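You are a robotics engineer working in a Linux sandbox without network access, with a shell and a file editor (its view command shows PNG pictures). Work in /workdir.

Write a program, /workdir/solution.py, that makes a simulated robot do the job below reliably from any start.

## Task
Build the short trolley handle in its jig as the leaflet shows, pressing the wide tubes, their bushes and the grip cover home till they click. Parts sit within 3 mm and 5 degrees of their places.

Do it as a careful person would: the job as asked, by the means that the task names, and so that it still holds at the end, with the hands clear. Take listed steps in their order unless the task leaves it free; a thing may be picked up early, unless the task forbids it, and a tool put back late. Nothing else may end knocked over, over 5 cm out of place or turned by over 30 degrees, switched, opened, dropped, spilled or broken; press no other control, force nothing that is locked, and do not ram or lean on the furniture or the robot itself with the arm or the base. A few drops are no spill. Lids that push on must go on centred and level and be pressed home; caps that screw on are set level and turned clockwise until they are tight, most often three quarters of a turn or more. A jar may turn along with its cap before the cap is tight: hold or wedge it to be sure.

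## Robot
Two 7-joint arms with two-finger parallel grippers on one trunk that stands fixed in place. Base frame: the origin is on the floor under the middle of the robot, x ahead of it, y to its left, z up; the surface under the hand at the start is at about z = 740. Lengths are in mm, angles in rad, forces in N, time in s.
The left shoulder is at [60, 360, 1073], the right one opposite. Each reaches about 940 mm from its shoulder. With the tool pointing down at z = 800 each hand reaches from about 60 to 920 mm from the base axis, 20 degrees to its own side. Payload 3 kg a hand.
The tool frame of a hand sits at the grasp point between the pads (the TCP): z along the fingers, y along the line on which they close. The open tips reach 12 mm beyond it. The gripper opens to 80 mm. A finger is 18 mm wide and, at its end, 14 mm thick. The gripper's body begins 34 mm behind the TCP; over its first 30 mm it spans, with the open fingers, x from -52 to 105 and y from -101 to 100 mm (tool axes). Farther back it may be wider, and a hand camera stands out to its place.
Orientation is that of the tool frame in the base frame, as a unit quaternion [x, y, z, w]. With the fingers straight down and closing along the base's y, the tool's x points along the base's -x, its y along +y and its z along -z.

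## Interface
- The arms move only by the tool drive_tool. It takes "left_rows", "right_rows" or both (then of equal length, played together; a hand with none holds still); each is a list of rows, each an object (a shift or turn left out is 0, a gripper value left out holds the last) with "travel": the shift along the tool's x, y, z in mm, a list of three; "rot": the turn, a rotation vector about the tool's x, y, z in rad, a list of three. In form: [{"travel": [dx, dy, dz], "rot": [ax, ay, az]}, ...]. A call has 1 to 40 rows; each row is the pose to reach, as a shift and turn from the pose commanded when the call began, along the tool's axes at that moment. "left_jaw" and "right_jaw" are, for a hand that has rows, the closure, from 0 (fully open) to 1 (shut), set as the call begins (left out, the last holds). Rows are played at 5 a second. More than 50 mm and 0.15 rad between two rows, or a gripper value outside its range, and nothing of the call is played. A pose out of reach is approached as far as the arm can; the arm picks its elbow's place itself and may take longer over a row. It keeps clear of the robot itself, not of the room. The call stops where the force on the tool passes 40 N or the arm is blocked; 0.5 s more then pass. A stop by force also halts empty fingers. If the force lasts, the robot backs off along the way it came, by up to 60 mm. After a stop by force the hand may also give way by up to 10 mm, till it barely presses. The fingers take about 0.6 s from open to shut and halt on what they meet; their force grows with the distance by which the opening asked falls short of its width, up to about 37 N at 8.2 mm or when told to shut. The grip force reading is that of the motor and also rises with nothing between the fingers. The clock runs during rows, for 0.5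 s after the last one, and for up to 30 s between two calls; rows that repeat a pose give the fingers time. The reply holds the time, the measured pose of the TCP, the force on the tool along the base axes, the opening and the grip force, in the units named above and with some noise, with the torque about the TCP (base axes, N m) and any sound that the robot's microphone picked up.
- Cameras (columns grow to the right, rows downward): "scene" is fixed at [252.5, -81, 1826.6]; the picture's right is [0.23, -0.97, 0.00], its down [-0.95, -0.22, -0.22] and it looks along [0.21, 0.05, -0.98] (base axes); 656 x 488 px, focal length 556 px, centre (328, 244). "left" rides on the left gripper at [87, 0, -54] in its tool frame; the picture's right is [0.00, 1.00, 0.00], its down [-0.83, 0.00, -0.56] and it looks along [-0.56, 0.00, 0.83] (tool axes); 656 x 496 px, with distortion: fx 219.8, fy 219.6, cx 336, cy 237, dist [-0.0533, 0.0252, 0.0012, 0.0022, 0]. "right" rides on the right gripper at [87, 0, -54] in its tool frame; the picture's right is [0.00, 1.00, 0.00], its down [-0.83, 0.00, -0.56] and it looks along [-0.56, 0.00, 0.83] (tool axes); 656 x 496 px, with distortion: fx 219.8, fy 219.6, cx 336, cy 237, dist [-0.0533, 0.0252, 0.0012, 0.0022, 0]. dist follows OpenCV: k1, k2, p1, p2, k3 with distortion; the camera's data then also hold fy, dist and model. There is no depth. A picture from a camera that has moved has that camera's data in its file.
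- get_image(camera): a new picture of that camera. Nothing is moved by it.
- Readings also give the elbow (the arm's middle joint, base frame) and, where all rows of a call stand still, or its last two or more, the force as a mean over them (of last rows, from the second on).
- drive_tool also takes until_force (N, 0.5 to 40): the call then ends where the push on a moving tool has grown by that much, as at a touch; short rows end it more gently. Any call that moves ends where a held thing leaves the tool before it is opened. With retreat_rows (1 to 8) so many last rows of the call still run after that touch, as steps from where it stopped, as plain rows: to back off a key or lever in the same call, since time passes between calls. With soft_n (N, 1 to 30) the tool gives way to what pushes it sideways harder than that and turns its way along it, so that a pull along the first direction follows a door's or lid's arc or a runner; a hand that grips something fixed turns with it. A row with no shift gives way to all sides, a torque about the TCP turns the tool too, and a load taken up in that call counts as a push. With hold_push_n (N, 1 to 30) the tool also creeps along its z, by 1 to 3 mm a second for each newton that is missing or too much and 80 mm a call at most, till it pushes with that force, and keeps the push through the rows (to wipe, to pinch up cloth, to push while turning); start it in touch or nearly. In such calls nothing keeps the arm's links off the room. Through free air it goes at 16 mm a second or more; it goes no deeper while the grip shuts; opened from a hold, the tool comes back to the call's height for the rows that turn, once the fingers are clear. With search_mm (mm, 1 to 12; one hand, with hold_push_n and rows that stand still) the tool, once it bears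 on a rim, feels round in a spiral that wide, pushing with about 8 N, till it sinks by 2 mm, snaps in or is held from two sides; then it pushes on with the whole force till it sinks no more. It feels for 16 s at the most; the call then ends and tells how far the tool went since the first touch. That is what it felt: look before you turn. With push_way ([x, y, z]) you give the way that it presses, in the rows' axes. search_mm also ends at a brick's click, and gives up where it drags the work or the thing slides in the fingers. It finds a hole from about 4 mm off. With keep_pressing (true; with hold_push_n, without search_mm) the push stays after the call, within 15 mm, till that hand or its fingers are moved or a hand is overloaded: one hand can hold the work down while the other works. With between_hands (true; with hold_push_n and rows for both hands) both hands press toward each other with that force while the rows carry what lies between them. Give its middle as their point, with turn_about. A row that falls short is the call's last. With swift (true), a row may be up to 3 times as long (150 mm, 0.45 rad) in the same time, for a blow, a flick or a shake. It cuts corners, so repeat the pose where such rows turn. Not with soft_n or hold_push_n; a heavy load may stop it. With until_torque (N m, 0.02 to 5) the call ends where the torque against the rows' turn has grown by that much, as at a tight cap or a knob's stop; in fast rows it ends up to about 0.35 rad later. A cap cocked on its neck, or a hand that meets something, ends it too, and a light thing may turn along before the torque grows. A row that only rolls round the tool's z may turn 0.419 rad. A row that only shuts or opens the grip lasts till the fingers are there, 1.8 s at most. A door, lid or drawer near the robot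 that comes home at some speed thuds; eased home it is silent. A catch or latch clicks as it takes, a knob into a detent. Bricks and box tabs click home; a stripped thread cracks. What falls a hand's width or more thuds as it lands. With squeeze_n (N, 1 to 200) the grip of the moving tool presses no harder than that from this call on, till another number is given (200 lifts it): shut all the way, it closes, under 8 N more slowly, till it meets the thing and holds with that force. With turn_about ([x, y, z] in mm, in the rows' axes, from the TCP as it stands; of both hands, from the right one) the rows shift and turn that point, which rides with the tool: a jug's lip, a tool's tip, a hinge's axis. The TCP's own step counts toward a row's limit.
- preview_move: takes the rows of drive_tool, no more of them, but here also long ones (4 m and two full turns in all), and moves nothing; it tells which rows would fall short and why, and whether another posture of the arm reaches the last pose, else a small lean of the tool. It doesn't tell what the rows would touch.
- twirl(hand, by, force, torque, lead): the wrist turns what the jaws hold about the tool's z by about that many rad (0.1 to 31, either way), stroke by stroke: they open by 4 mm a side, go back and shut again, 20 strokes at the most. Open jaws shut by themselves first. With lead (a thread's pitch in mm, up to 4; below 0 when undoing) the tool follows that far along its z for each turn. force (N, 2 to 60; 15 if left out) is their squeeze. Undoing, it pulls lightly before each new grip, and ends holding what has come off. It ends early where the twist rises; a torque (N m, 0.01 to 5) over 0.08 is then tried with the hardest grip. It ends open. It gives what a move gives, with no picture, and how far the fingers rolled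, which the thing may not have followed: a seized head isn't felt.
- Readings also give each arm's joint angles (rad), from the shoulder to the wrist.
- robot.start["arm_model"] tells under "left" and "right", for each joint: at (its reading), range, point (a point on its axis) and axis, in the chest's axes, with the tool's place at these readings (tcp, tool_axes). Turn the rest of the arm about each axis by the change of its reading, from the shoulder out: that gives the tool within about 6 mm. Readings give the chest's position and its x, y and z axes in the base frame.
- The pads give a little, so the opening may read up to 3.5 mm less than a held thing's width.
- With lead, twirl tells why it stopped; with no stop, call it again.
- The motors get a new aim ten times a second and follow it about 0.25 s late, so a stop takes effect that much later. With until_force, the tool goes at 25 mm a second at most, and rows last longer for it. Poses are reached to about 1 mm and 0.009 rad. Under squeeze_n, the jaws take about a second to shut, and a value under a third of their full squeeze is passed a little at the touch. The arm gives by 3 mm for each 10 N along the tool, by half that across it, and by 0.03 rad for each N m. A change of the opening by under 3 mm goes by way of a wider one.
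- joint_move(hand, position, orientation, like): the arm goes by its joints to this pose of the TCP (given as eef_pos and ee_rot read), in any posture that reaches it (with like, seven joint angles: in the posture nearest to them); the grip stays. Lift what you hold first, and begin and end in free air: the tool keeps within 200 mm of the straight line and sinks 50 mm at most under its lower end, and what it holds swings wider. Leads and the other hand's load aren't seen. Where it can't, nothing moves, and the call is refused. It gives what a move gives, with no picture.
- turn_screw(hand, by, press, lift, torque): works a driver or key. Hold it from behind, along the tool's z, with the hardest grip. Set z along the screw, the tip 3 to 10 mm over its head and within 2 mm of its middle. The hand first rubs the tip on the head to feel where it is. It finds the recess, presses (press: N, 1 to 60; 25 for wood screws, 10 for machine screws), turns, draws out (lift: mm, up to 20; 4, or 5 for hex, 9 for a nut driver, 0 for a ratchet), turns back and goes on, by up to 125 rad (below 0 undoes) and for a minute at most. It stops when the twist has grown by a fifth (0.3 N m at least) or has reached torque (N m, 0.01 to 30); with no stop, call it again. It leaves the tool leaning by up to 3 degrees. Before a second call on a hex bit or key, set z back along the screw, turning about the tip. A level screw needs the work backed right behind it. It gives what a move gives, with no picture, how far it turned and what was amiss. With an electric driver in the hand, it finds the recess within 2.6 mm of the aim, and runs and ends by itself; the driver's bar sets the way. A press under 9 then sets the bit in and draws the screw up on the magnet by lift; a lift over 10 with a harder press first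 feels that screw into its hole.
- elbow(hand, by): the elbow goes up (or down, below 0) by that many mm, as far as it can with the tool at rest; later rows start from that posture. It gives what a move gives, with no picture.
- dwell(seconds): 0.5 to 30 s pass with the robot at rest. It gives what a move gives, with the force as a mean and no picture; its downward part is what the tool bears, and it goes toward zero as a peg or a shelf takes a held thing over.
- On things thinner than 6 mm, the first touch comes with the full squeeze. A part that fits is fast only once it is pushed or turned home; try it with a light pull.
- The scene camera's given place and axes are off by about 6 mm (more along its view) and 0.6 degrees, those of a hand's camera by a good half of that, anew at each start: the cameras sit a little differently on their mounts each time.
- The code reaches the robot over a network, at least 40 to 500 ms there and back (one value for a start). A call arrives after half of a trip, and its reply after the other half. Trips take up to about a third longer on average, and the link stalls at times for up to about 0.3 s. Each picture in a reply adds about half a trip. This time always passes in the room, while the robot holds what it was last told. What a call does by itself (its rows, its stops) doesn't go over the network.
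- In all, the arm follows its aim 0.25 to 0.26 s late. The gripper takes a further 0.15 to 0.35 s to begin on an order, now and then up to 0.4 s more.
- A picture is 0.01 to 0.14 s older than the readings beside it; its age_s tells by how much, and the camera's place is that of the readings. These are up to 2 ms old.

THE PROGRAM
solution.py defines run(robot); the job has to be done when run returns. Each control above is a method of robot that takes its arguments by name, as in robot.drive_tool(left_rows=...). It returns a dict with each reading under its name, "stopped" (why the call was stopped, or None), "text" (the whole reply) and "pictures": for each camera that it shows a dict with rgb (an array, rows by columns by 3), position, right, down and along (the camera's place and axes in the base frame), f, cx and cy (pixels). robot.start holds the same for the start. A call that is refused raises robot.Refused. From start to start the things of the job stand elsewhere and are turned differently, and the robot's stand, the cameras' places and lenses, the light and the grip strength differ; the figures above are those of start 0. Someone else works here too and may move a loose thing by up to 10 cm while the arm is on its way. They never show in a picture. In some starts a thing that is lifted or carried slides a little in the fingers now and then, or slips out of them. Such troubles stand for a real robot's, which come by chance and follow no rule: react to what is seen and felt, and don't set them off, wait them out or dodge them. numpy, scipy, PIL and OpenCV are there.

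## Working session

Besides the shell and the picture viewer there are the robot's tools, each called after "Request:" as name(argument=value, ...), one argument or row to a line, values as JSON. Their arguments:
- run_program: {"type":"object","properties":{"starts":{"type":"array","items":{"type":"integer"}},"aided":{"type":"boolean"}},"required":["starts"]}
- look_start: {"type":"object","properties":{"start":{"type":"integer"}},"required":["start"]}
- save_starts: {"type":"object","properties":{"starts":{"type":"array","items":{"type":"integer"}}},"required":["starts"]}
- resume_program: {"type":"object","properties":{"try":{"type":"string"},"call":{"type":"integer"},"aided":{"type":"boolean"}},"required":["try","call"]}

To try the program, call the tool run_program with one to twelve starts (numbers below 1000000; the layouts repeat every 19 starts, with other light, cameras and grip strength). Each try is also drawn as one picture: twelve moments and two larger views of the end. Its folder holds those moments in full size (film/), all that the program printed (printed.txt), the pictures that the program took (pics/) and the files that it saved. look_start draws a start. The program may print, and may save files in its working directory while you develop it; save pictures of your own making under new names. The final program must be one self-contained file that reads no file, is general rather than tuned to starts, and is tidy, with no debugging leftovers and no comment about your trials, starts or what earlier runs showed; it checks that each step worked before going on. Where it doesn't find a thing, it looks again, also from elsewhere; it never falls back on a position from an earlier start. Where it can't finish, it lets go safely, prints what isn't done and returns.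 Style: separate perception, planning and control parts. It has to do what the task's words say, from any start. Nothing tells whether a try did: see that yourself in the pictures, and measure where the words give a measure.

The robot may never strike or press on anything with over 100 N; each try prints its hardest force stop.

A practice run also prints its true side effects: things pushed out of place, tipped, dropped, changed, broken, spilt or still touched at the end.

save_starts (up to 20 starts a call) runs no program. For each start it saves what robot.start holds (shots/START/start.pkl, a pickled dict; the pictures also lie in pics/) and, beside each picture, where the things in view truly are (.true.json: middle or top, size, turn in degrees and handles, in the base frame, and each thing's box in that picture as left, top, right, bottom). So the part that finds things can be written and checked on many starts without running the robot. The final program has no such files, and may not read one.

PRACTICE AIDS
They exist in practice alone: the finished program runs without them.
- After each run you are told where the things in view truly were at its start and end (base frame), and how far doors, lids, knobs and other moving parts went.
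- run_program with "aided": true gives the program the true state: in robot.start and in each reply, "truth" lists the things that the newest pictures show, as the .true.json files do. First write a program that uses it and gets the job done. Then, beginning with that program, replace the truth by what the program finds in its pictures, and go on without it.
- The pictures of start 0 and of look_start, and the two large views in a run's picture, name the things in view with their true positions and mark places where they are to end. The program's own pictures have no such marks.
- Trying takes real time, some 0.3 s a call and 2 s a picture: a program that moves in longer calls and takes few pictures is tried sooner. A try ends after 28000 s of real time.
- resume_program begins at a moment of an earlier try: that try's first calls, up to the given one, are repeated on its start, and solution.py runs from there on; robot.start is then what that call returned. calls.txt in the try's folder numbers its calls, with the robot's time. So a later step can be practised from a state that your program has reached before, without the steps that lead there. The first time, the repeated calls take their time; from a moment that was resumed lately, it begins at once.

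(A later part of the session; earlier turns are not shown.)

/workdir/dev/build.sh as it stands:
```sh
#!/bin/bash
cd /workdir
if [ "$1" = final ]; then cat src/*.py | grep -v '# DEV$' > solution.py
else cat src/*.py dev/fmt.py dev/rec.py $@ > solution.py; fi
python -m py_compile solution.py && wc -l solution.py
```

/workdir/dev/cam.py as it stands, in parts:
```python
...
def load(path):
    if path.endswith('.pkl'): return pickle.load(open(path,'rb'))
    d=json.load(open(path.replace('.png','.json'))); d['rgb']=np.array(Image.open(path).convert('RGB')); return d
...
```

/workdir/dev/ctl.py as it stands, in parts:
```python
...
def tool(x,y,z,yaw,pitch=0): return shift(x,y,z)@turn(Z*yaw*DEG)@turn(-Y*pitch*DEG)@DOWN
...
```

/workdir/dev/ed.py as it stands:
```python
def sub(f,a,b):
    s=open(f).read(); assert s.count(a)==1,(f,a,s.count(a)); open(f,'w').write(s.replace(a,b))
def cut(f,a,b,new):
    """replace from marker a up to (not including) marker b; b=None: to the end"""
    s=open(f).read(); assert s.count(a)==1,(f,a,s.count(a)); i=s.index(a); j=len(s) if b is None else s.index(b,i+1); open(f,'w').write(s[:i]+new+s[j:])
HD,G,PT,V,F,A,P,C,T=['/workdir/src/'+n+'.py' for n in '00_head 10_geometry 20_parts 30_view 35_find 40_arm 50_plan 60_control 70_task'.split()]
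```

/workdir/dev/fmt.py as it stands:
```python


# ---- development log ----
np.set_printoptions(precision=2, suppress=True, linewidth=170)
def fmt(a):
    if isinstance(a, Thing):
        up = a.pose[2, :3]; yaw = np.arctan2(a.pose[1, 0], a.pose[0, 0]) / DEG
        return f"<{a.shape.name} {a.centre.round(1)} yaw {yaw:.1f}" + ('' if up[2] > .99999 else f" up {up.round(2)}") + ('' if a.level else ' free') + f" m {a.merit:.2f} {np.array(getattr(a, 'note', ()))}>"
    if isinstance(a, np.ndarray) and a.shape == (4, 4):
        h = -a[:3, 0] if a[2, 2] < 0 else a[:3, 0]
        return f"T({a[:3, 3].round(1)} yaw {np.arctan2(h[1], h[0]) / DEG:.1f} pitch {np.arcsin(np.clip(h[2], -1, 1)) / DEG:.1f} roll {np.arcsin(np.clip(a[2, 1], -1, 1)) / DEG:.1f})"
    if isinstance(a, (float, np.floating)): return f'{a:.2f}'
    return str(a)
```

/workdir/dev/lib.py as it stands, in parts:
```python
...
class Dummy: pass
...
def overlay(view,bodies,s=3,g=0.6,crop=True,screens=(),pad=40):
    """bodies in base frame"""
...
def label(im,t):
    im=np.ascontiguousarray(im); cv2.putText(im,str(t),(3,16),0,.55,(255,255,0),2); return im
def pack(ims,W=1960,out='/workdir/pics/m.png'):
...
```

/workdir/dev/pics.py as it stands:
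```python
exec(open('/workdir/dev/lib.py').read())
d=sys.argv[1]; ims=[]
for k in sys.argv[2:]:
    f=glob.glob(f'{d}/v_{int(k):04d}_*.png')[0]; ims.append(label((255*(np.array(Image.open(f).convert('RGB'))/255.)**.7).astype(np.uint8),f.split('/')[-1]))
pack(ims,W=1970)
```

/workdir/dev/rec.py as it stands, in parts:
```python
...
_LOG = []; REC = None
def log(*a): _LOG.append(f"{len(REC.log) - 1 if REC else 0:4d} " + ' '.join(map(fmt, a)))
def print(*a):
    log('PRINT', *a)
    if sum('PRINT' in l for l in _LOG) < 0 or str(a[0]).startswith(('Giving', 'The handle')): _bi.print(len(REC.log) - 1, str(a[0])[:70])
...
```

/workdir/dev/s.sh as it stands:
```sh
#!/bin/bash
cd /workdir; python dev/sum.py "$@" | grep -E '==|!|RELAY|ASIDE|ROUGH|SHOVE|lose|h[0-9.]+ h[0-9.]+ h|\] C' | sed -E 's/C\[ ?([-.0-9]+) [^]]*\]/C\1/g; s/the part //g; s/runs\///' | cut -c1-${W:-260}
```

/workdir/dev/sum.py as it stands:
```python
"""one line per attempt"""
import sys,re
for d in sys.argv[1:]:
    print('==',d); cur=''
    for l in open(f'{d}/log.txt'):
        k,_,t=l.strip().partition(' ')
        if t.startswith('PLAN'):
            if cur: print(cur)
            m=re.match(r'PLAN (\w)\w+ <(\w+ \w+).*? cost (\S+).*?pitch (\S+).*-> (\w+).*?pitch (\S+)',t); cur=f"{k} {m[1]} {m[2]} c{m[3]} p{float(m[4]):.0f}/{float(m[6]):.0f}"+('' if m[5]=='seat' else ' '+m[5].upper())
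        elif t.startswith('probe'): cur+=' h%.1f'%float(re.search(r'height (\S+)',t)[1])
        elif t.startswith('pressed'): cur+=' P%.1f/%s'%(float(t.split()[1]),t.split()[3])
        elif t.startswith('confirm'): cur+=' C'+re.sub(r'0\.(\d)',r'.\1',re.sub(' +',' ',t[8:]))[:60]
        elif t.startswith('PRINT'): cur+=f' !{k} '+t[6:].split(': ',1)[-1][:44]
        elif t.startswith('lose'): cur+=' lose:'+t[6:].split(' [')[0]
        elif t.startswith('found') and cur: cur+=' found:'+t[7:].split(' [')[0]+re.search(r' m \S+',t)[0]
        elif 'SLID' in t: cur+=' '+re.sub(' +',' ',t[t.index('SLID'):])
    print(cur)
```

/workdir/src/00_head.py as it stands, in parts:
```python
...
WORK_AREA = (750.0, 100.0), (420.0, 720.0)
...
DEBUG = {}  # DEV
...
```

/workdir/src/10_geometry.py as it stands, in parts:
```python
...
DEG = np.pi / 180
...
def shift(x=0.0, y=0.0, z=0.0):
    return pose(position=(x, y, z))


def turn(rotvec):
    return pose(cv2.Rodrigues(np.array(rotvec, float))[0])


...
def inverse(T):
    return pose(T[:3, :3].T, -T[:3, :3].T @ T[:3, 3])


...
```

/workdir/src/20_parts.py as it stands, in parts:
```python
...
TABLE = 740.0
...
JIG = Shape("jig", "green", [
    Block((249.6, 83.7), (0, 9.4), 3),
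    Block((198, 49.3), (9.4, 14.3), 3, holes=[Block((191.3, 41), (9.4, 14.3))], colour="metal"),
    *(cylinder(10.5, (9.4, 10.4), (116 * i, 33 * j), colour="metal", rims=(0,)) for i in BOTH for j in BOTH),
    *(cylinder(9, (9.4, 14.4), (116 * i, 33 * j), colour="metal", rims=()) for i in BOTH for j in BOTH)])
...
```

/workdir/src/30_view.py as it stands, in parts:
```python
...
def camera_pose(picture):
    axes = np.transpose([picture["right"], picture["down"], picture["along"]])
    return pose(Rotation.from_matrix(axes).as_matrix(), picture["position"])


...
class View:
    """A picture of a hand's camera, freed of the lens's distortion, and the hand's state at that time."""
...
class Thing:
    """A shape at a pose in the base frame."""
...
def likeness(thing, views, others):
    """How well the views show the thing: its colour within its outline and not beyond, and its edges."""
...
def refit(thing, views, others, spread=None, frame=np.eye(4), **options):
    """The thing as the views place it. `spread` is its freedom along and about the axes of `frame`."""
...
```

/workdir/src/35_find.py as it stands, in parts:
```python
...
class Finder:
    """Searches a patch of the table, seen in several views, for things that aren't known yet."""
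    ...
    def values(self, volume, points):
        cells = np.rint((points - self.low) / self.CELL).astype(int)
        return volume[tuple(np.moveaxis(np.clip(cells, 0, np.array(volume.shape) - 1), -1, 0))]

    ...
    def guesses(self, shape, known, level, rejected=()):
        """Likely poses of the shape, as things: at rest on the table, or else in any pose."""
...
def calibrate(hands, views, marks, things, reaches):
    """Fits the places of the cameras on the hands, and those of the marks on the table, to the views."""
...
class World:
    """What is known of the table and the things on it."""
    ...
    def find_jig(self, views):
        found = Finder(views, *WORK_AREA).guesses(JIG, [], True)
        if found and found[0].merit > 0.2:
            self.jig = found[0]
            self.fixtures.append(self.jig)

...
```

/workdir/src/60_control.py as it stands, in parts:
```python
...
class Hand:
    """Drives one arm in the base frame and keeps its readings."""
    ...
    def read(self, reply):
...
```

Request:
run_program(
  starts=[100,101,102,103,104,105,106,107,108,109],
  aided=true,
)

```text
start 100: the simulator could not run this start; take another

start 101: the program ran to its end; ended at 1105 s after 515 calls; force stops 0; side effects: none; picture: runs/025_start101/film.png
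truly, at the start (base frame, mm): foot bracket middle [514.0, 313.0, 757.0], turned 100.0 degrees; top bezel middle [619.0, 429.0, 746.0], turned -92.0 degrees; grip shell middle [781.0, 242.0, 762.0], turned 89.0 degrees; button bar middle [517.0, -177.0, 750.0], turned -72.0 degrees; narrow tube middle [679.0, -111.0, 808.0], turned -96.0 degrees; push rod middle [673.0, -171.0, 800.0], turned -96.0 degrees; return spring middle [497.0, 97.0, 751.0], turned -175.0 degrees; narrow tube middle [739.0, -117.0, 808.0], turned -96.0 degrees; push rod middle [733.0, -177.0, 800.0], turned -96.0 degrees; return spring middle [846.0, 5.0, 751.0], turned 19.0 degrees; grip cover middle [709.0, 335.0, 749.0], turned 100.0 degrees; wide tube middle [822.0, -65.0, 780.0], turned -14.0 degrees; guide bush middle [609.0, -292.0, 751.0], turned 126.0 degrees; wide tube middle [833.0, 166.0, 780.0], turned 176.0 degrees; guide bush middle [749.0, 82.0, 751.0], turned -49.0 degrees; spring stand middle [595.0, -202.0, 748.0], turned -90.0 degrees
truly, at the end (base frame, mm): foot bracket middle [635.0, 150.0, 767.0], turned 90.0 degrees; top bezel middle [636.0, 150.0, 854.0], turned -90.0 degrees; grip shell middle [636.0, 150.0, 896.0], turned 90.0 degrees; button bar middle [635.0, 150.0, 922.0], turned -90.0 degrees; narrow tube middle [635.0, 80.0, 826.0], turned -90.0 degrees; narrow tube middle [636.0, 220.0, 826.0], turned -90.0 degrees; grip cover middle [636.0, 150.0, 914.0], turned 90.0 degrees; wide tube middle [635.0, 220.0, 806.0], turned 90.0 degrees; guide bush middle [635.0, 220.0, 849.0], turned 90.0 degrees; wide tube middle [635.0, 80.0, 806.0], turned 90.0 degrees; guide bush middle [635.0, 80.0, 849.0], turned -90.0 degrees
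515 The handle is built.
516 calls, real 4088 s, robot 846 s, cpu 486 s, 534 MB

start 102: the simulator could not run this start; take another

start 103: the program ran to its end; ended at 1106 s after 457 calls; force stops 0; side effects: none; picture: runs/025_start103/film.png
truly, at the start (base frame, mm): foot bracket middle [402.0, 286.0, 757.0], turned -94.0 degrees; top bezel middle [508.0, 341.0, 746.0], turned 92.0 degrees; grip shell middle [566.0, 315.0, 762.0], turned -89.0 degrees; button bar middle [589.0, -459.0, 750.0], turned -6.0 degrees; narrow tube middle [586.0, -219.0, 808.0], turned -82.0 degrees; push rod middle [595.0, -278.0, 800.0], turned -82.0 degrees; return spring middle [663.0, 43.0, 751.0], turned -80.0 degrees; narrow tube middle [646.0, -210.0, 808.0], turned -82.0 degrees; push rod middle [654.0, -270.0, 800.0], turned -82.0 degrees; return spring middle [614.0, -49.0, 751.0], turned 13.0 degrees; grip cover middle [665.0, 254.0, 749.0], turned 97.0 degrees; wide tube middle [559.0, -371.0, 780.0], turned -122.0 degrees; guide bush middle [449.0, -160.0, 751.0], turned 165.0 degrees; wide tube middle [655.0, -358.0, 780.0], turned -176.0 degrees; guide bush middle [420.0, 50.0, 751.0], turned -154.0 degrees; spring stand middle [495.0, -302.0, 748.0], turned -90.0 degrees
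truly, at the end (base frame, mm): foot bracket middle [535.0, 50.0, 767.0], turned -90.0 degrees; top bezel middle [536.0, 51.0, 854.0], turned 90.0 degrees; grip shell middle [536.0, 50.0, 896.0], turned -90.0 degrees; button bar middle [536.0, 51.0, 922.0], turned 90.0 degrees; narrow tube middle [535.0, -20.0, 826.0], turned -90.0 degrees; narrow tube middle [535.0, 120.0, 826.0], turned -90.0 degrees; grip cover middle [536.0, 50.0, 914.0], turned 90.0 degrees; wide tube middle [535.0, -20.0, 806.0], turned -90.0 degrees; guide bush middle [535.0, 120.0, 849.0], turned -90.0 degrees; wide tube middle [535.0, 120.0, 806.0], turned 90.0 degrees; guide bush middle [535.0, -20.0, 849.0], turned -90.0 degrees
457 The handle is built.
458 calls, real 4043 s, robot 925 s, cpu 479 s, 728 MB

start 104: the program ran to its end; ended at 1203 s after 488 calls; force stops 0; side effects: none; picture: runs/025_start104/film.png
truly, at the start (base frame, mm): foot bracket middle [470.0, 420.0, 757.0], turned 95.0 degrees; top bezel middle [463.0, 148.0, 746.0], turned 113.0 degrees; grip shell middle [585.0, 243.0, 762.0], turned -72.0 degrees; button bar middle [523.0, -90.0, 750.0], turned -78.0 degrees; narrow tube middle [628.0, -277.0, 808.0], turned -89.0 degrees; push rod middle [630.0, -337.0, 800.0], turned -89.0 degrees; return spring middle [696.0, -49.0, 751.0], turned -171.0 degrees; narrow tube middle [688.0, -276.0, 808.0], turned -89.0 degrees; push rod middle [690.0, -336.0, 800.0], turned -89.0 degrees; return spring middle [778.0, -279.0, 751.0], turned -179.0 degrees; grip cover middle [737.0, 304.0, 749.0], turned -68.0 degrees; wide tube middle [445.0, -160.0, 780.0], turned 49.0 degrees; guide bush middle [459.0, -34.0, 751.0], turned 168.0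 degrees; wide tube middle [755.0, -142.0, 780.0], turned 143.0 degrees; guide bush middle [833.0, -225.0, 751.0], turned 90.0 degrees; spring stand middle [545.0, -352.0, 748.0], turned -90.0 degrees
truly, at the end (base frame, mm): foot bracket middle [586.0, 0.0, 767.0], turned 90.0 degrees; top bezel middle [586.0, -1.0, 854.0], turned 90.0 degrees; grip shell middle [586.0, 0.0, 896.0], turned -90.0 degrees; button bar middle [586.0, 0.0, 922.0], turned -90.0 degrees; narrow tube middle [586.0, -70.0, 826.0], turned -90.0 degrees; narrow tube middle [586.0, 70.0, 826.0], turned -90.0 degrees; grip cover middle [586.0, 0.0, 914.0], turned -90.0 degrees; wide tube middle [586.0, -70.0, 806.0], turned 90.0 degrees; guide bush middle [586.0, 70.0, 849.0], turned 90.0 degrees; wide tube middle [586.0, 70.0, 806.0], turned 90.0 degrees; guide bush middle [586.0, -70.0, 849.0], turned 90.0 degrees
488 The handle is built.
489 calls, real 4101 s, robot 851 s, cpu 498 s, 518 MB

start 105: the simulator could not run this start; take another

start 106: the simulator could not run this start; take another

start 107: the program ran to its end; ended at 1042 s after 431 calls; force stops 0; side effects: none; picture: runs/025_start107/film.png
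truly, at the start (base frame, mm): foot bracket middle [515.0, 210.0, 757.0], turned 86.0 degrees; top bezel middle [618.0, 403.0, 746.0], turned -106.0 degrees; grip shell middle [792.0, 64.0, 762.0], turned -92.0 degrees; button bar middle [488.0, -179.0, 750.0], turned 93.0 degrees; narrow tube middle [664.0, -187.0, 808.0], turned -89.0 degrees; push rod middle [665.0, -247.0, 800.0], turned -89.0 degrees; return spring middle [828.0, -194.0, 751.0], turned 2.0 degrees; narrow tube middle [724.0, -186.0, 808.0], turned -89.0 degrees; push rod middle [725.0, -246.0, 800.0], turned -89.0 degrees; return spring middle [595.0, -105.0, 751.0], turned 152.0 degrees; grip cover middle [769.0, 279.0, 749.0], turned 66.0 degrees; wide tube middle [520.0, 73.0, 780.0], turned -125.0 degrees; guide bush middle [510.0, -32.0, 751.0], turned -131.0 degrees; wide tube middle [526.0, -316.0, 780.0], turned 1.0 degrees; guide bush middle [561.0, -165.0, 751.0], turned 140.0 degrees; spring stand middle [595.0, -302.0, 748.0], turned -90.0 degrees
truly, at the end (base frame, mm): foot bracket middle [636.0, 50.0, 767.0], turned 90.0 degrees; top bezel middle [636.0, 50.0, 854.0], turned -90.0 degrees; grip shell middle [636.0, 50.0, 896.0], turned -90.0 degrees; button bar middle [636.0, 50.0, 922.0], turned 90.0 degrees; narrow tube middle [636.0, 120.0, 826.0], turned -90.0 degrees; narrow tube middle [635.0, -20.0, 826.0], turned -90.0 degrees; grip cover middle [636.0, 50.0, 914.0], turned 90.0 degrees; wide tube middle [636.0, 120.0, 806.0], turned -90.0 degrees; guide bush middle [636.0, 120.0, 849.0], turned -90.0 degrees; wide tube middle [635.0, -20.0, 806.0], turned 90.0 degrees; guide bush middle [635.0, -20.0, 849.0], turned 90.0 degrees
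431 The handle is built.
432 calls, real 3950 s, robot 926 s, cpu 462 s, 518 MB

start 108: the program did not end by itself; ended at 203 s after 84 calls; force stops 0; side effects: none; picture: runs/025_start108/film.png
truly, at the start (base frame, mm): foot bracket middle [456.0, 358.0, 757.0], turned 107.0 degrees; top bezel middle [561.0, 449.0, 746.0], turned -92.0 degrees; grip shell middle [707.0, 264.0, 762.0], turned 72.0 degrees; button bar middle [431.0, -121.0, 750.0], turned -89.0 degrees; narrow tube middle [640.0, -122.0, 808.0], turned -101.0 degrees; push rod middle [629.0, -181.0, 800.0], turned -101.0 degrees; return spring middle [494.0, -172.0, 751.0], turned 160.0 degrees; narrow tube middle [699.0, -133.0, 808.0], turned -101.0 degrees; push rod middle [688.0, -192.0, 800.0], turned -101.0 degrees; return spring middle [489.0, -234.0, 751.0], turned 142.0 degrees; grip cover middle [688.0, 477.0, 749.0], turned -54.0 degrees; wide tube middle [435.0, -253.0, 780.0], turned -67.0 degrees; guide bush middle [686.0, -281.0, 751.0], turned -8.0 degrees; wide tube middle [475.0, 6.0, 780.0], turned 36.0 degrees; guide bush middle [476.0, 108.0, 751.0], turned 158.0 degrees; spring stand middle [545.0, -202.0, 748.0], turned -90.0 degrees
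truly, at the end (base frame, mm): foot bracket middle [585.0, 150.0, 767.0], turned 90.0 degrees; top bezel middle [561.0, 449.0, 746.0], turned -92.0 degrees; grip shell middle [707.0, 264.0, 762.0], turned 72.0 degrees; button bar middle [431.0, -121.0, 750.0], turned -89.0 degrees; narrow tube middle [640.0, -122.0, 808.0], turned -101.0 degrees; push rod middle [629.0, -181.0, 800.0], turned -101.0 degrees; return spring middle [494.0, -172.0, 751.0], turned 160.0 degrees; narrow tube middle [699.0, -133.0, 808.0], turned -101.0 degrees; push rod middle [688.0, -192.0, 800.0], turned -101.0 degrees; return spring middle [489.0, -234.0, 751.0], turned 142.0 degrees; grip cover middle [688.0, 477.0, 749.0], turned -54.0 degrees; wide tube middle [435.0, -253.0, 780.0], turned -67.0 degrees; guide bush middle [686.0, -281.0, 751.0], turned -8.0 degrees; wide tube middle [475.0, 6.0, 780.0], turned 36.0 degrees; guide bush middle [476.0, 108.0, 751.0], turned 158.0 degrees; tube stand middle [670.0, -124.0, 755.0], turned -101.0 degrees

start 109: the simulator could not run this start; take another
```

```bash
cd /workdir; ls runs | grep 025; tail -3 runs/025_start108/printed.txt | cut -c1-200; ls runs/025_start108 | head -5; ls runs/025_start100; dmesg 2>/dev/null | tail -5; free -m; bash dev/s.sh runs/025_start10{1,3,4,7}; cat dev/rec.py
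```

```text
025_start100
025_start101
025_start102
025_start103
025_start104
025_start105
025_start106
025_start107
025_start108
025_start109
calls.txt
film
film.png
pics
printed.txt
pics
printed.txt
solution.py
v_0000_left.png
v_0000_right.png
v_0000_scene.png
v_0003_left.png
v_0005_left.png
v_0007_left.png
v_0009_left.png
v_0011_left.png
v_0013_left.png
v_0016_left.png
v_0018_left.png
v_0020_left.png
v_0022_left.png
v_0025_right.png
v_0027_right.png
v_0029_right.png
v_0031_right.png
v_0033_right.png
v_0035_right.png
v_0037_right.png
v_0039_right.png
v_0041_right.png
v_0043_right.png
v_0045_right.png
v_0047_right.png
v_0049_right.png
v_0053_left.png
v_0055_left.png
v_0057_left.png
v_0059_left.png
v_0062_right.png
v_0064_right.png
v_0066_right.png
v_0068_right.png
v_0070_right.png
v_0072_right.png
v_0074_right.png
v_0076_right.png
v_0079_left.png
v_0083_left.png
v_0087_left.png
v_0090_left.png
v_0148_left.png
v_0214_left.png
v_0217_left.png
v_0219_left.png
v_0221_left.png
v_0223_left.png
v_0225_left.png
v_0227_left.png
v_0229_left.png
v_0231_left.png
v_0233_left.png
v_0235_left.png
v_0237_left.png
v_0239_left.png
v_0241_left.png
v_0243_left.png
v_0245_left.png
v_0247_left.png
v_0252_right.png
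v_0254_right.png
v_0258_right.png
v_0262_right.png
v_0265_right.png
v_0325_right.png
v_0388_right.png
               total        used        free      shared  buff/cache   available
Mem:            3984         374        3143          13         709        3610
Swap:              0           0           0
== 025_start101
318 r return spring c5.60 p-24/-24 ASIDE found:return spring m 0.66
458 l grip cover c0.30 p6/6 SLID [ 1.5 15.8 0. ] !471 has slid in the fingers
471 l grip cover c0.04 p6/6 ASIDE found:grip cover m 0.78
491 l grip cover c0.24 p-0/-0 h-0.5 P-0.7/1 C.82 !515 The handle is built.
== 025_start103
130 r guide bush c0.55 p-0/-0 h6.5 h6.8 h0.0 P-0.0/1 C.76
407 l grip cover c18.80 p6/6 SHOVE lose:grip cover found:grip cover m 0.78
434 l grip cover c0.58 p-6/-6 h-0.8 P-1.0/1 C.88 !457 The handle is built.
== 025_start104
61 l button bar c2.28 p-0/-0 ASIDE lose:button bar !67 is not where it was found:button bar m 0.71
110 r wide tube c0.27 p-6/-6 SLID [-2.4 24.9 0. ] !124 has slid in the fingers
124 r wide tube c0.07 p-6/-6 ASIDE found:wide tube m 0.67
365 r return spring c2.41 p6/6 h0.1 P0.1/0 C.21 C.37
465 l grip cover c0.23 p-0/-0 h0.4 P0.0/1 C.68 !488 The handle is built.
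== 025_start107
239 l top bezel c0.76 p-0/-0 SLID [0. 5.1 0. ] !253 has slid in the fingers
408 l grip cover c0.64 p-6/-6 h0.2 P-0.8/1 C.69 !431 The handle is built.


# ---- development recorder ----
import pickle as _pickle, time as _time, traceback as _tb, builtins as _bi
_LOG = []; REC = None
def log(*a): _LOG.append(f"{len(REC.log) - 1 if REC else 0:4d} " + ' '.join(map(fmt, a)))
def print(*a):
    log('PRINT', *a)
    if sum('PRINT' in l for l in _LOG) < 0 or str(a[0]).startswith(('Giving', 'The handle')): _bi.print(len(REC.log) - 1, str(a[0])[:70])
def trace(hand, poses, options, reply):
    o = {k: (round(v, 2) if isinstance(v, float) else v) for k, v in options.items() if 'rows' not in k}
    ex = {k[:24]: v for k, v in reply.items() if 'reach' in k or k == 'heard'}
    log('   .', f"{reply['clock']:.0f}s", hand.side[0], len(poses), hand.tool, 'e', (hand.tool - poses[-1])[:3, 3].round(1), 'F', hand.force.round(1), 'w', hand.opening, o or '', (reply['stopped'] or '')[:70].replace('the force on the tool changed by as mu', 'TOUCH'), ex or '')
_SNAP = {}
def snapshot(b):
    w = b.world; f = lambda ts: [(t.shape.name, t.pose, t.level, t.merit) for t in ts]
    _SNAP[len(REC.log) - 1] = dict(fixtures=f(w.fixtures), built=f(w.built), loose=f(w.loose), hints=f(w.hints), frame=w.frame, clutter=w.clutter, sides=w.sides,
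        hands=[dict(tool=h.tool, aim=h.aim, mount=h.mount, load=h.load and h.load.name, grasp=h.grasp, width=h.width, opening=h.opening, failures=list(h.failures), joints=h.joints, rough=h.rough, overhang=h.overhang) for h in b.hands])
class _Rec:
    def __init__(s, robot):
        s.r = robot; s.start = robot.start; s.Refused = robot.Refused; s.log = []; s.t = 0
        s.log.append(('start', {}, s.strip(robot.start)))
    def strip(s, r):
        r = dict(r)
        for c, p in (r.get('pictures') or {}).items(): cv2.imwrite(f'v_{len(s.log):04d}_{c}.png', np.asarray(p['rgb'], np.uint8)[..., ::-1])
        if r.get('pictures'): r['pictures'] = {c: {k: v for k, v in p.items() if k != 'rgb'} for c, p in r['pictures'].items()}
        return r
    def __getattr__(s, name):
        def call(**kw):
            t = _time.time()
            if len(s.log) > CALL_LIMIT: raise RuntimeError('too many calls')
            try: r = getattr(s.r, name)(**kw)
            except s.Refused as e:
                s.log.append((name, kw, str(e))); raise
            s.t += _time.time() - t; s.log.append((name, kw, s.strip(r)))
            if name == 'get_image': log('   . look', kw['camera'])
            return r
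        return call
CALL_LIMIT = 900
_run = run
def run(robot):
    global REC
    REC = r = _Rec(robot); t = _time.time()
    try: _run(r)
    except Exception: log(_tb.format_exc()); _bi.print(_tb.format_exc()[-200:])
    finally:
        open('log.txt', 'w').write('\n'.join(_LOG) + '\n')
        _pickle.dump(_SNAP, open('snap.pkl', 'wb'))
        _pickle.dump(r.log, open('rec.pkl', 'wb')); _bi.print(f'{len(r.log)} calls, real {_time.time()-t:.0f} s, robot {r.t:.0f} s, cpu {_time.process_time():.0f} s, {__import__("resource").getrusage(0).ru_maxrss // 1024} MB')
```

```bash
cd /workdir && for s in 102 105 106 108 109; do echo $s $(ls runs/025_start$s | grep v_ | sed 's/v_0*//; s/_.*//' | tail -n +35 | tr '\n' ' '); done; python - <<'E'
exec(open('dev/ed.py').read())
R='dev/rec.py'
sub(R,'''def log(*a): _LOG.append(f"{len(REC.log) - 1 if REC else 0:4d} " + ' '.join(map(fmt, a)))''','''def log(*a):
    _LOG.append(f"{len(REC.log) - 1 if REC else 0:4d} " + ' '.join(map(fmt, a))); open('log.txt', 'a').write(_LOG[-1] + '\\n')''')
E
dev/build.sh; python dev/pics.py runs/025_start100 87 90 148 214 265 325 >/dev/null
```

```text
102 71 73 75 77 81 85 89 92 99 101 104 108 113 116 127 129 131 136 140 144 151 153 155 159 163 166 178 180 183 187 193 196 210 212 215 217 221 225 228 238 240 242 244 248 255 258 265 267 270 274 281 285 287 289 291 293 295 297 299 301 303 305 307 309 313 317 320 327 329
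105 77 79 81 83 85 87 89 91 93 97 105 108 118 120 123 127 133 136 144 146 149 153 157 160 167 169 172 176 181 184 193 195 198 202 208 211 223 225 228 230 234 238 241 248 250 252 254 258 266 269 276 278 281 285 290 293 300 302 304 308 314 317 328 330 333 337 345 348 355 357
106 76 78 80 82 84 86 89 91 93 97 103 106 114 116 119 124 128 133 135 137 139 143 145 147 149 153 157 161 164 177 179 182 184 188 193 198 201 211 213 215 217 221 223 225 227 229 231 233 235 237 240 242 244 246 250 252 254 256 258 261 263 265 267 269 271 273 275 277 281 283 285 287 289 291 293 295 297
108 82 84
109 69 71 73 75 78 82 88 91 100 102 105 109 114 117 126 128 130 132 137 142 145 154 156 158 162 170 173 196 198 200 204 210 213 247 249 251 253 257 262 265 272 274 276 278 282 286 289 296 298 301 305 311 314 322 324 326 330 336 339 346 348 351 355 359 362 368 370 372 376 381 385 387 389 391
2365 solution.py
```

View /workdir/pics/m.png

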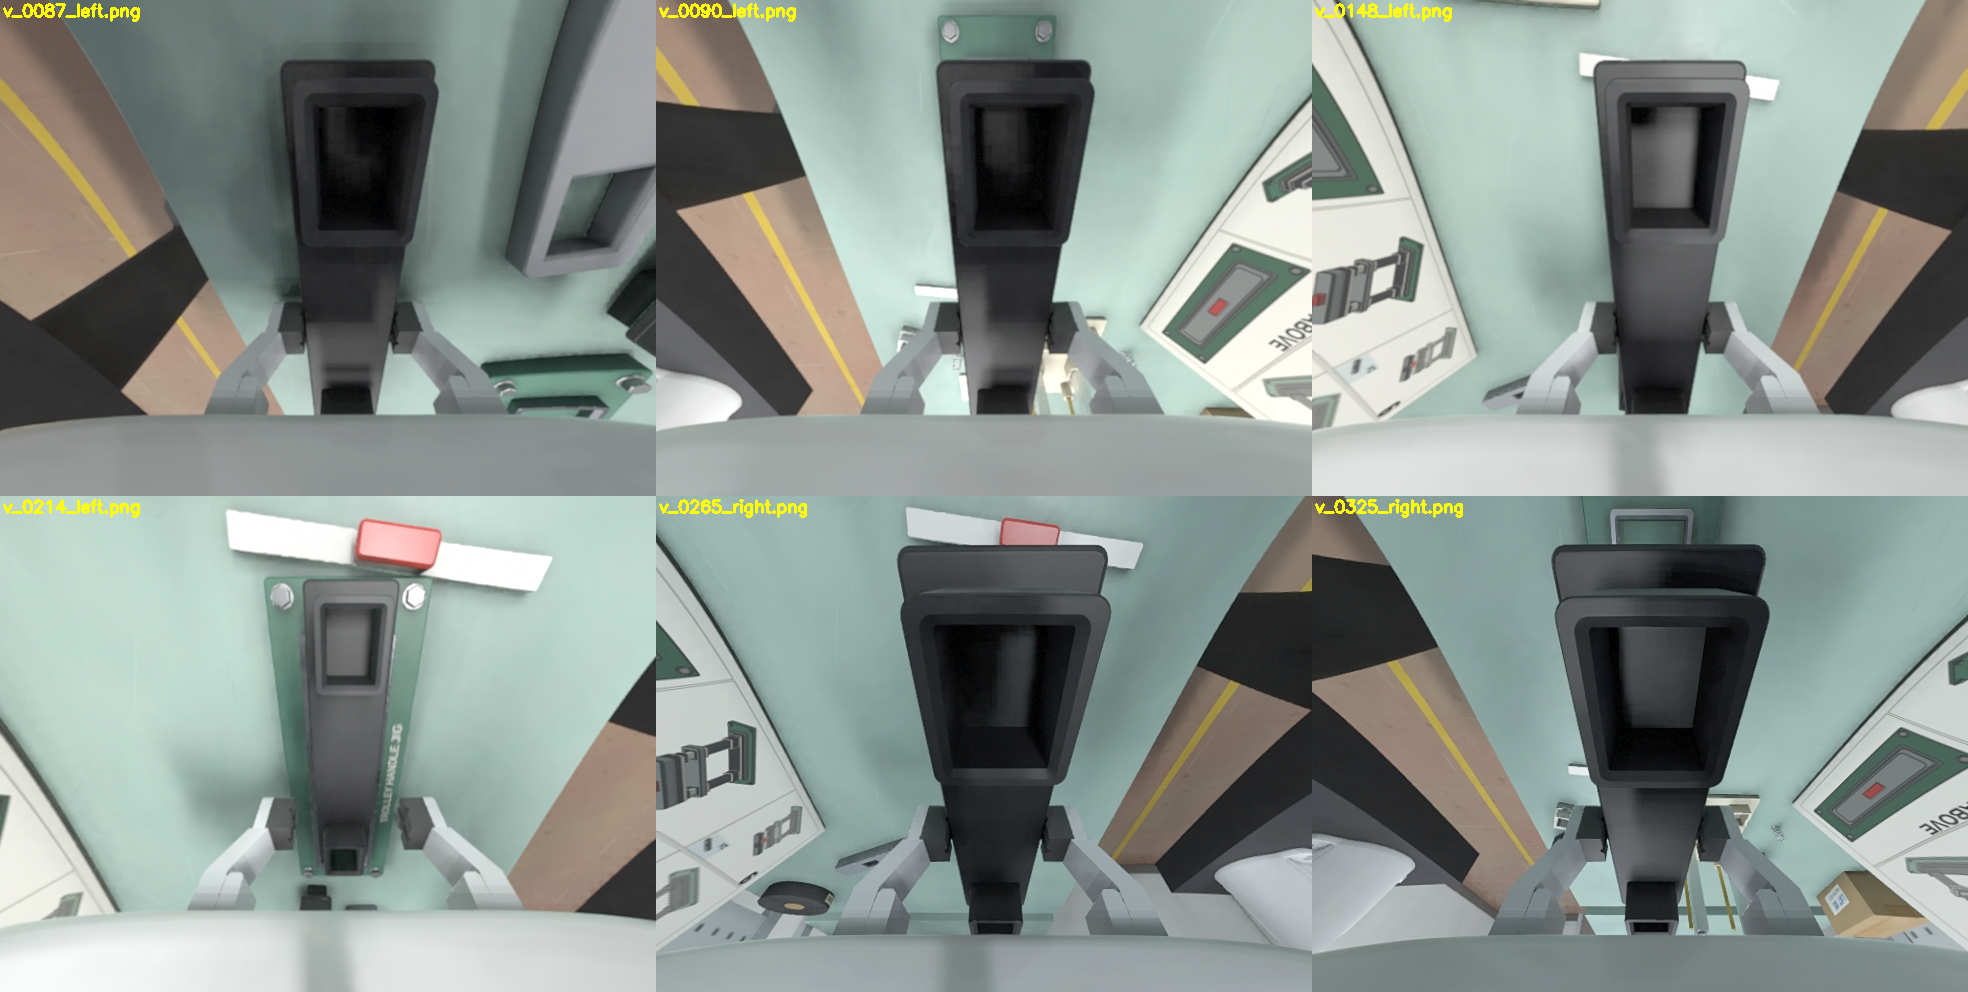

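Request:
save_starts(
  starts=[100,102,105,106,108,109],
)

```text
shots/100: start.pkl, pics/000_scene.true.json, pics/000_right.true.json, pics/000_left.true.json
shots/102: start.pkl, pics/000_scene.true.json, pics/000_right.true.json, pics/000_left.true.json
shots/105: start.pkl, pics/000_scene.true.json, pics/000_right.true.json, pics/000_left.true.json
shots/106: start.pkl, pics/000_scene.true.json, pics/000_right.true.json, pics/000_left.true.json
shots/108: start.pkl, pics/000_scene.true.json, pics/000_right.true.json, pics/000_left.true.json
shots/109: start.pkl, pics/000_scene.true.json, pics/000_right.true.json, pics/000_left.true.json
```

```bash
cd /workdir && ls runs/025_start100/pics | head -12; ls runs/025_start100/pics | wc -l; cat runs/025_start100/pics/$(ls runs/025_start100/pics | grep json | sed -n 6p) | cut -c1-600; cat dev/t15.py dev/jt.py
```

```text
000_left.json
000_left.png
000_right.json
000_right.png
000_scene.json
000_scene.png
004_left.json
004_left.png
006_left.json
006_left.png
009_left.json
009_left.png
134
{"position": [433.1, -85.4, 1109.9], "right": [0.8656, 0.5008, -0.0005], "down": [0.4732, -0.8178, 0.3276], "along": [0.1637, -0.2838, -0.9448], "f": 219.8, "cx": 336.0, "cy": 237.0, "fy": 219.6, "dist": [-0.0533, 0.0252, 0.0012, 0.0022, 0], "model": "radial", "age_s": 0.046}
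"""first calibration from perturbed mounts"""
exec(open('/workdir/dev/lib.py').read())
cv2.setNumThreads(1)
rng=np.random.default_rng(1)
for d in sys.argv[1:]:
    k=int([l for l in open(f'{d}/log.txt') if ' cal <' in l][0].split()[0])
    H,views=load_views(d,0,k); hands=list(H.values()); set_mounts(d,H); true=[h.mount for h in hands]; out=[]
    for trial in range(1,5):
        given=[h.given_mount if trial==0 else T@twist(rng.normal(size=6)*[5,5,11,.01,.01,.01]) for h,T in zip(hands,true)]
        def reset():
            for h,T in zip(hands,given): h.mount=T
        res=''
        for way in 'BCD':
            t0=time.time(); reset(); W=World(); W.find_jig(views[:1])
            if not W.jig: W.find_jig(views[:2])
            if way in 'BD':
                W.jig.pose=refit(W.jig,views,[],[15,15,0,0,0,0.1],reaches=(14,10,7)).pose
            if way in 'CD': calibrate(hands,views,[W.jig],[],reaches=(24,16,10,6))
            calibrate(hands,views,[W.jig],[],reaches=(12,9,5,2.5,1.5))
            e=max(length(untwist(inverse(T)@h.mount)[:3]) for h,T in zip(hands,true))
            res+=f' {way}{e:.1f}'
        out.append(res)
    print(d[5:],*out,'%.0fs'%(time.time()-t0),sep=' |',flush=True)
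exec(open('/workdir/dev/lib.py').read())
d,s,lo,hi=sys.argv[1],sys.argv[2],int(sys.argv[3]),int(sys.argv[4]); rec=load_rec(d); rb=Dummy(); rb.start=rec[0][2]; h=Hand(rb,s); print(h.arm.limits)
for k in range(lo,hi+1):
    n,kw,r=rec[k]
    if isinstance(r,dict) and n!='get_image': h.read(r); print(k,n[:5],fmt(h.tool),h.joints,h.arm.postures([h.tool])[0][0])
```

```bash
cd /workdir && cat >> dev/lib.py <<'E'
def pic_views(d,n=20):
    """hands and the first n views of a try that left only its pics folder"""
    rb=Dummy(); rb.start=pickle.load(open('/workdir/shots/%s/start.pkl'%d.split('start')[1],'rb'))
    H={s:Hand(rb,s) for s in('left','right')}; H['left'].other,H['right'].other=H['right'],H['left']; views=[]
    for f in [f for f in sorted(glob.glob(d+'/pics/*.png')) if '/000_' not in f][:n]:
        p=dict(json.load(open(f[:-3]+'json')),rgb=np.array(Image.open(f).convert('RGB'))); h=H[f.split('_')[-1][:-4]]
        h.tool=camera_pose(p)@inverse(h.given_mount); views.append(View(p,h)); views[-1].call=int(f.split('/')[-1][:3])
    return H,views
E
cat > /tmp/d.py <<'E'
exec(open('/workdir/dev/lib.py').read())
H,views=pic_views('runs/025_start100',19); W=World(); W.find_jig(views[:1]); print(fmt(W.jig),[v.call for v in views])
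W.jig.pose=refit(W.jig,views,[],[15,15,0,0,0,0.1],reaches=(14,10,7)).pose; print(fmt(W.jig))
for reaches in ((24,16,10,6),(12,9,5,2.5,1.5)):
    calibrate(list(H.values()),views,[W.jig],[],reaches); print(fmt(W.jig),*map(show_mount,H.values()),likeness(W.jig,views,[]))
print(fmt(pickle.load(open('/workdir/keep/cal0.pkl','rb'))[100%19][1]))
pack([label(overlay(v,[(JIG,W.jig.pose)],s=2,pad=50),v.call) for v in views[::2]])
E
python /tmp/d.py
```

```text
<jig [591.4   5.6 747.2] yaw -90.9 m 0.22 []> [4, 6, 9, 11, 14, 16, 20, 22, 25, 27, 31, 34, 36, 39, 41, 44, 46, 49, 51]
<jig [587.1   3.  747.2] yaw -90.4 m 0.22 []>
<jig [584.8   1.1 747.2] yaw -90.0 m 0.22 []> [-5.43 -2.74 -4.3  -0.3   0.22 -0.07] [-1.46 -1.65  2.24  0.4   0.04 -0.03] 0.600162557775816
<jig [584.5   1.1 747.2] yaw -90.1 m 0.22 []> [-7.95 -3.39 -3.73 -0.39  0.61 -0.01] [ 0.19 -2.33  2.07  0.34 -0.16 -0.19] 0.6058785579643533
T([585.   0. 740.] yaw 90.0 pitch 0.0 roll 0.0)
```

View /workdir/pics/m.png

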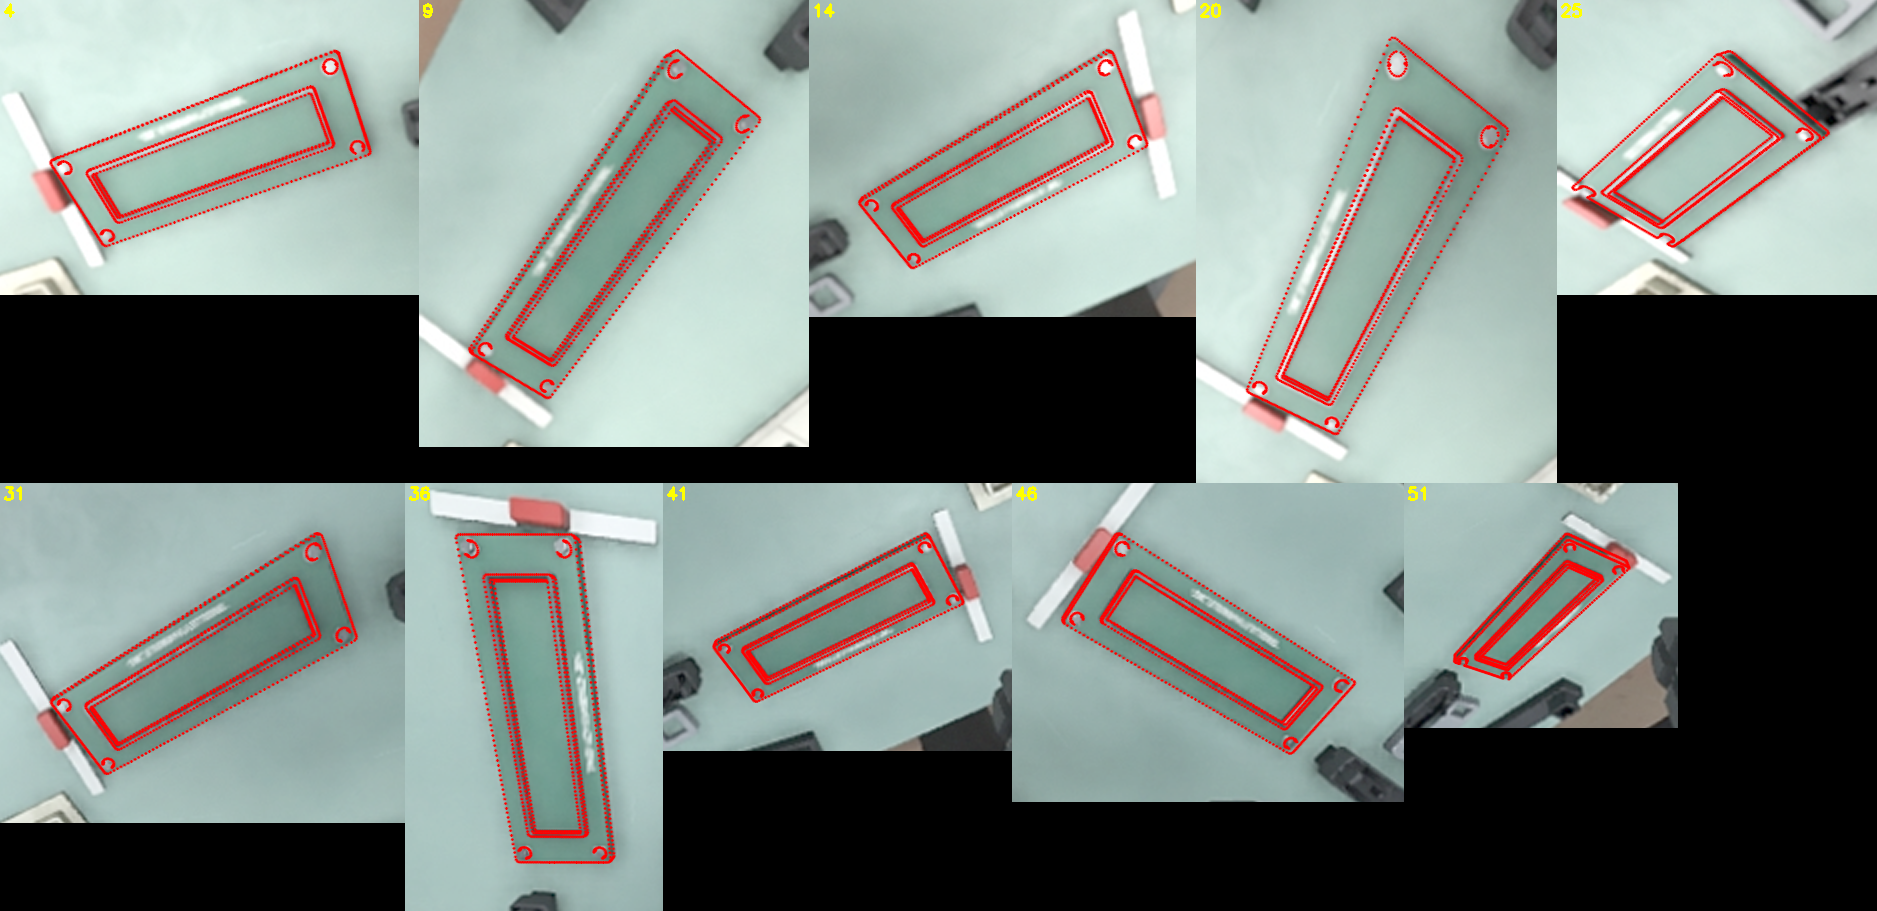

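```bash
cd /workdir && cat > /tmp/d.py <<'E'
exec(open('/workdir/dev/lib.py').read())
H,views=pic_views('runs/025_start100',40); print([(v.call,v.tool[:3,3].round(1).tolist()) for v in views[-4:]]); views=views[:19]
hands=list(H.values())
t=time.time(); print([fmt(g) for g in Finder(views,(585,0),(150,150)).guesses(JIG,[],True)],time.time()-t)
print([fmt(g) for g in Finder(views,*WORK_AREA).guesses(JIG,[],True)],time.time()-t)
for dy in(-30,-20,-10,10,20,30):
    for h in hands: h.mount=h.given_mount
    jig=Thing(JIG,shift(590,dy,TABLE)@turn(Z*90*DEG)); t=time.time()
    jig=refit(jig,views,[],[15,15,0,0,0,0.1],reaches=(14,10,7)); a=fmt(jig); t1=time.time()-t
    for reaches in ((24,16,10,6),(12,9,5,2.5,1.5)): calibrate(hands,views,[jig],[],reaches)
    print(dy,a,jig.centre,round(likeness(jig,views,[]),2),DEBUG['like'],round(t1,1),round(time.time()-t,1))
E
python /tmp/d.py; grep -h ' jig <' runs/02*/log.txt | sed 's/.* m //; s/ .*//' | tr '\n' ' '
```

```text
[(104, [464.9, 189.8, 797.0]), (108, [464.6, 190.9, 757.8]), (111, [585.8, -23.9, 887.2]), (174, [585.4, -20.4, 886.8])]
['<jig [587.6   3.7 747.2] yaw -91.4 m 0.46 []>', '<jig [584.7 -60.5 747.2] yaw 80.8 m 0.22 []>'] 0.43479180335998535
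['<jig [587.4   2.7 747.2] yaw -91.6 m 0.45 []>', '<jig [591.9  86.4 747.2] yaw -91.5 m 0.24 []>'] 1.009300947189331
-30 <jig [587.  -20.9 747.2] yaw 89.6 m 0.38 [0.43 0.12 0.45]> [584.56 -23.53 747.2 ] 0.42 [0.42 0.11 0.53] 0.8 2.8
-20 <jig [587.  -20.9 747.2] yaw 89.6 m 0.38 [0.43 0.12 0.45]> [584.56 -23.53 747.2 ] 0.42 [0.42 0.11 0.53] 0.8 3.0
-10 <jig [587.1   3.  747.2] yaw 89.6 m 0.50 [0.49 0.02 0.54]> [584.46   1.09 747.2 ] 0.59 [0.51 0.   0.66] 0.8 2.7
10 <jig [587.1   3.  747.2] yaw 89.6 m 0.50 [0.49 0.02 0.54]> [584.46   1.09 747.2 ] 0.59 [0.51 0.   0.66] 0.8 2.9
20 <jig [587.1   3.  747.2] yaw 89.6 m 0.50 [0.49 0.02 0.54]> [584.46   1.09 747.2 ] 0.59 [0.51 0.   0.66] 1.3 3.4
30 <jig [587.2  23.  747.2] yaw 89.6 m 0.36 [0.4  0.1  0.43]> [584.46   1.09 747.2 ] 0.59 [0.51 0.   0.66] 1.0 4.3
0.46 0.48 0.45 0.39 0.46 0.44 0.44 0.46 0.43 0.43 0.44 0.46 0.44 0.46 0.47 0.44 0.48 0.36 0.44 0.41 0.45 0.44 0.43 0.44 0.46 0.48 0.49 0.45 0.41 0.34 0.38 
```

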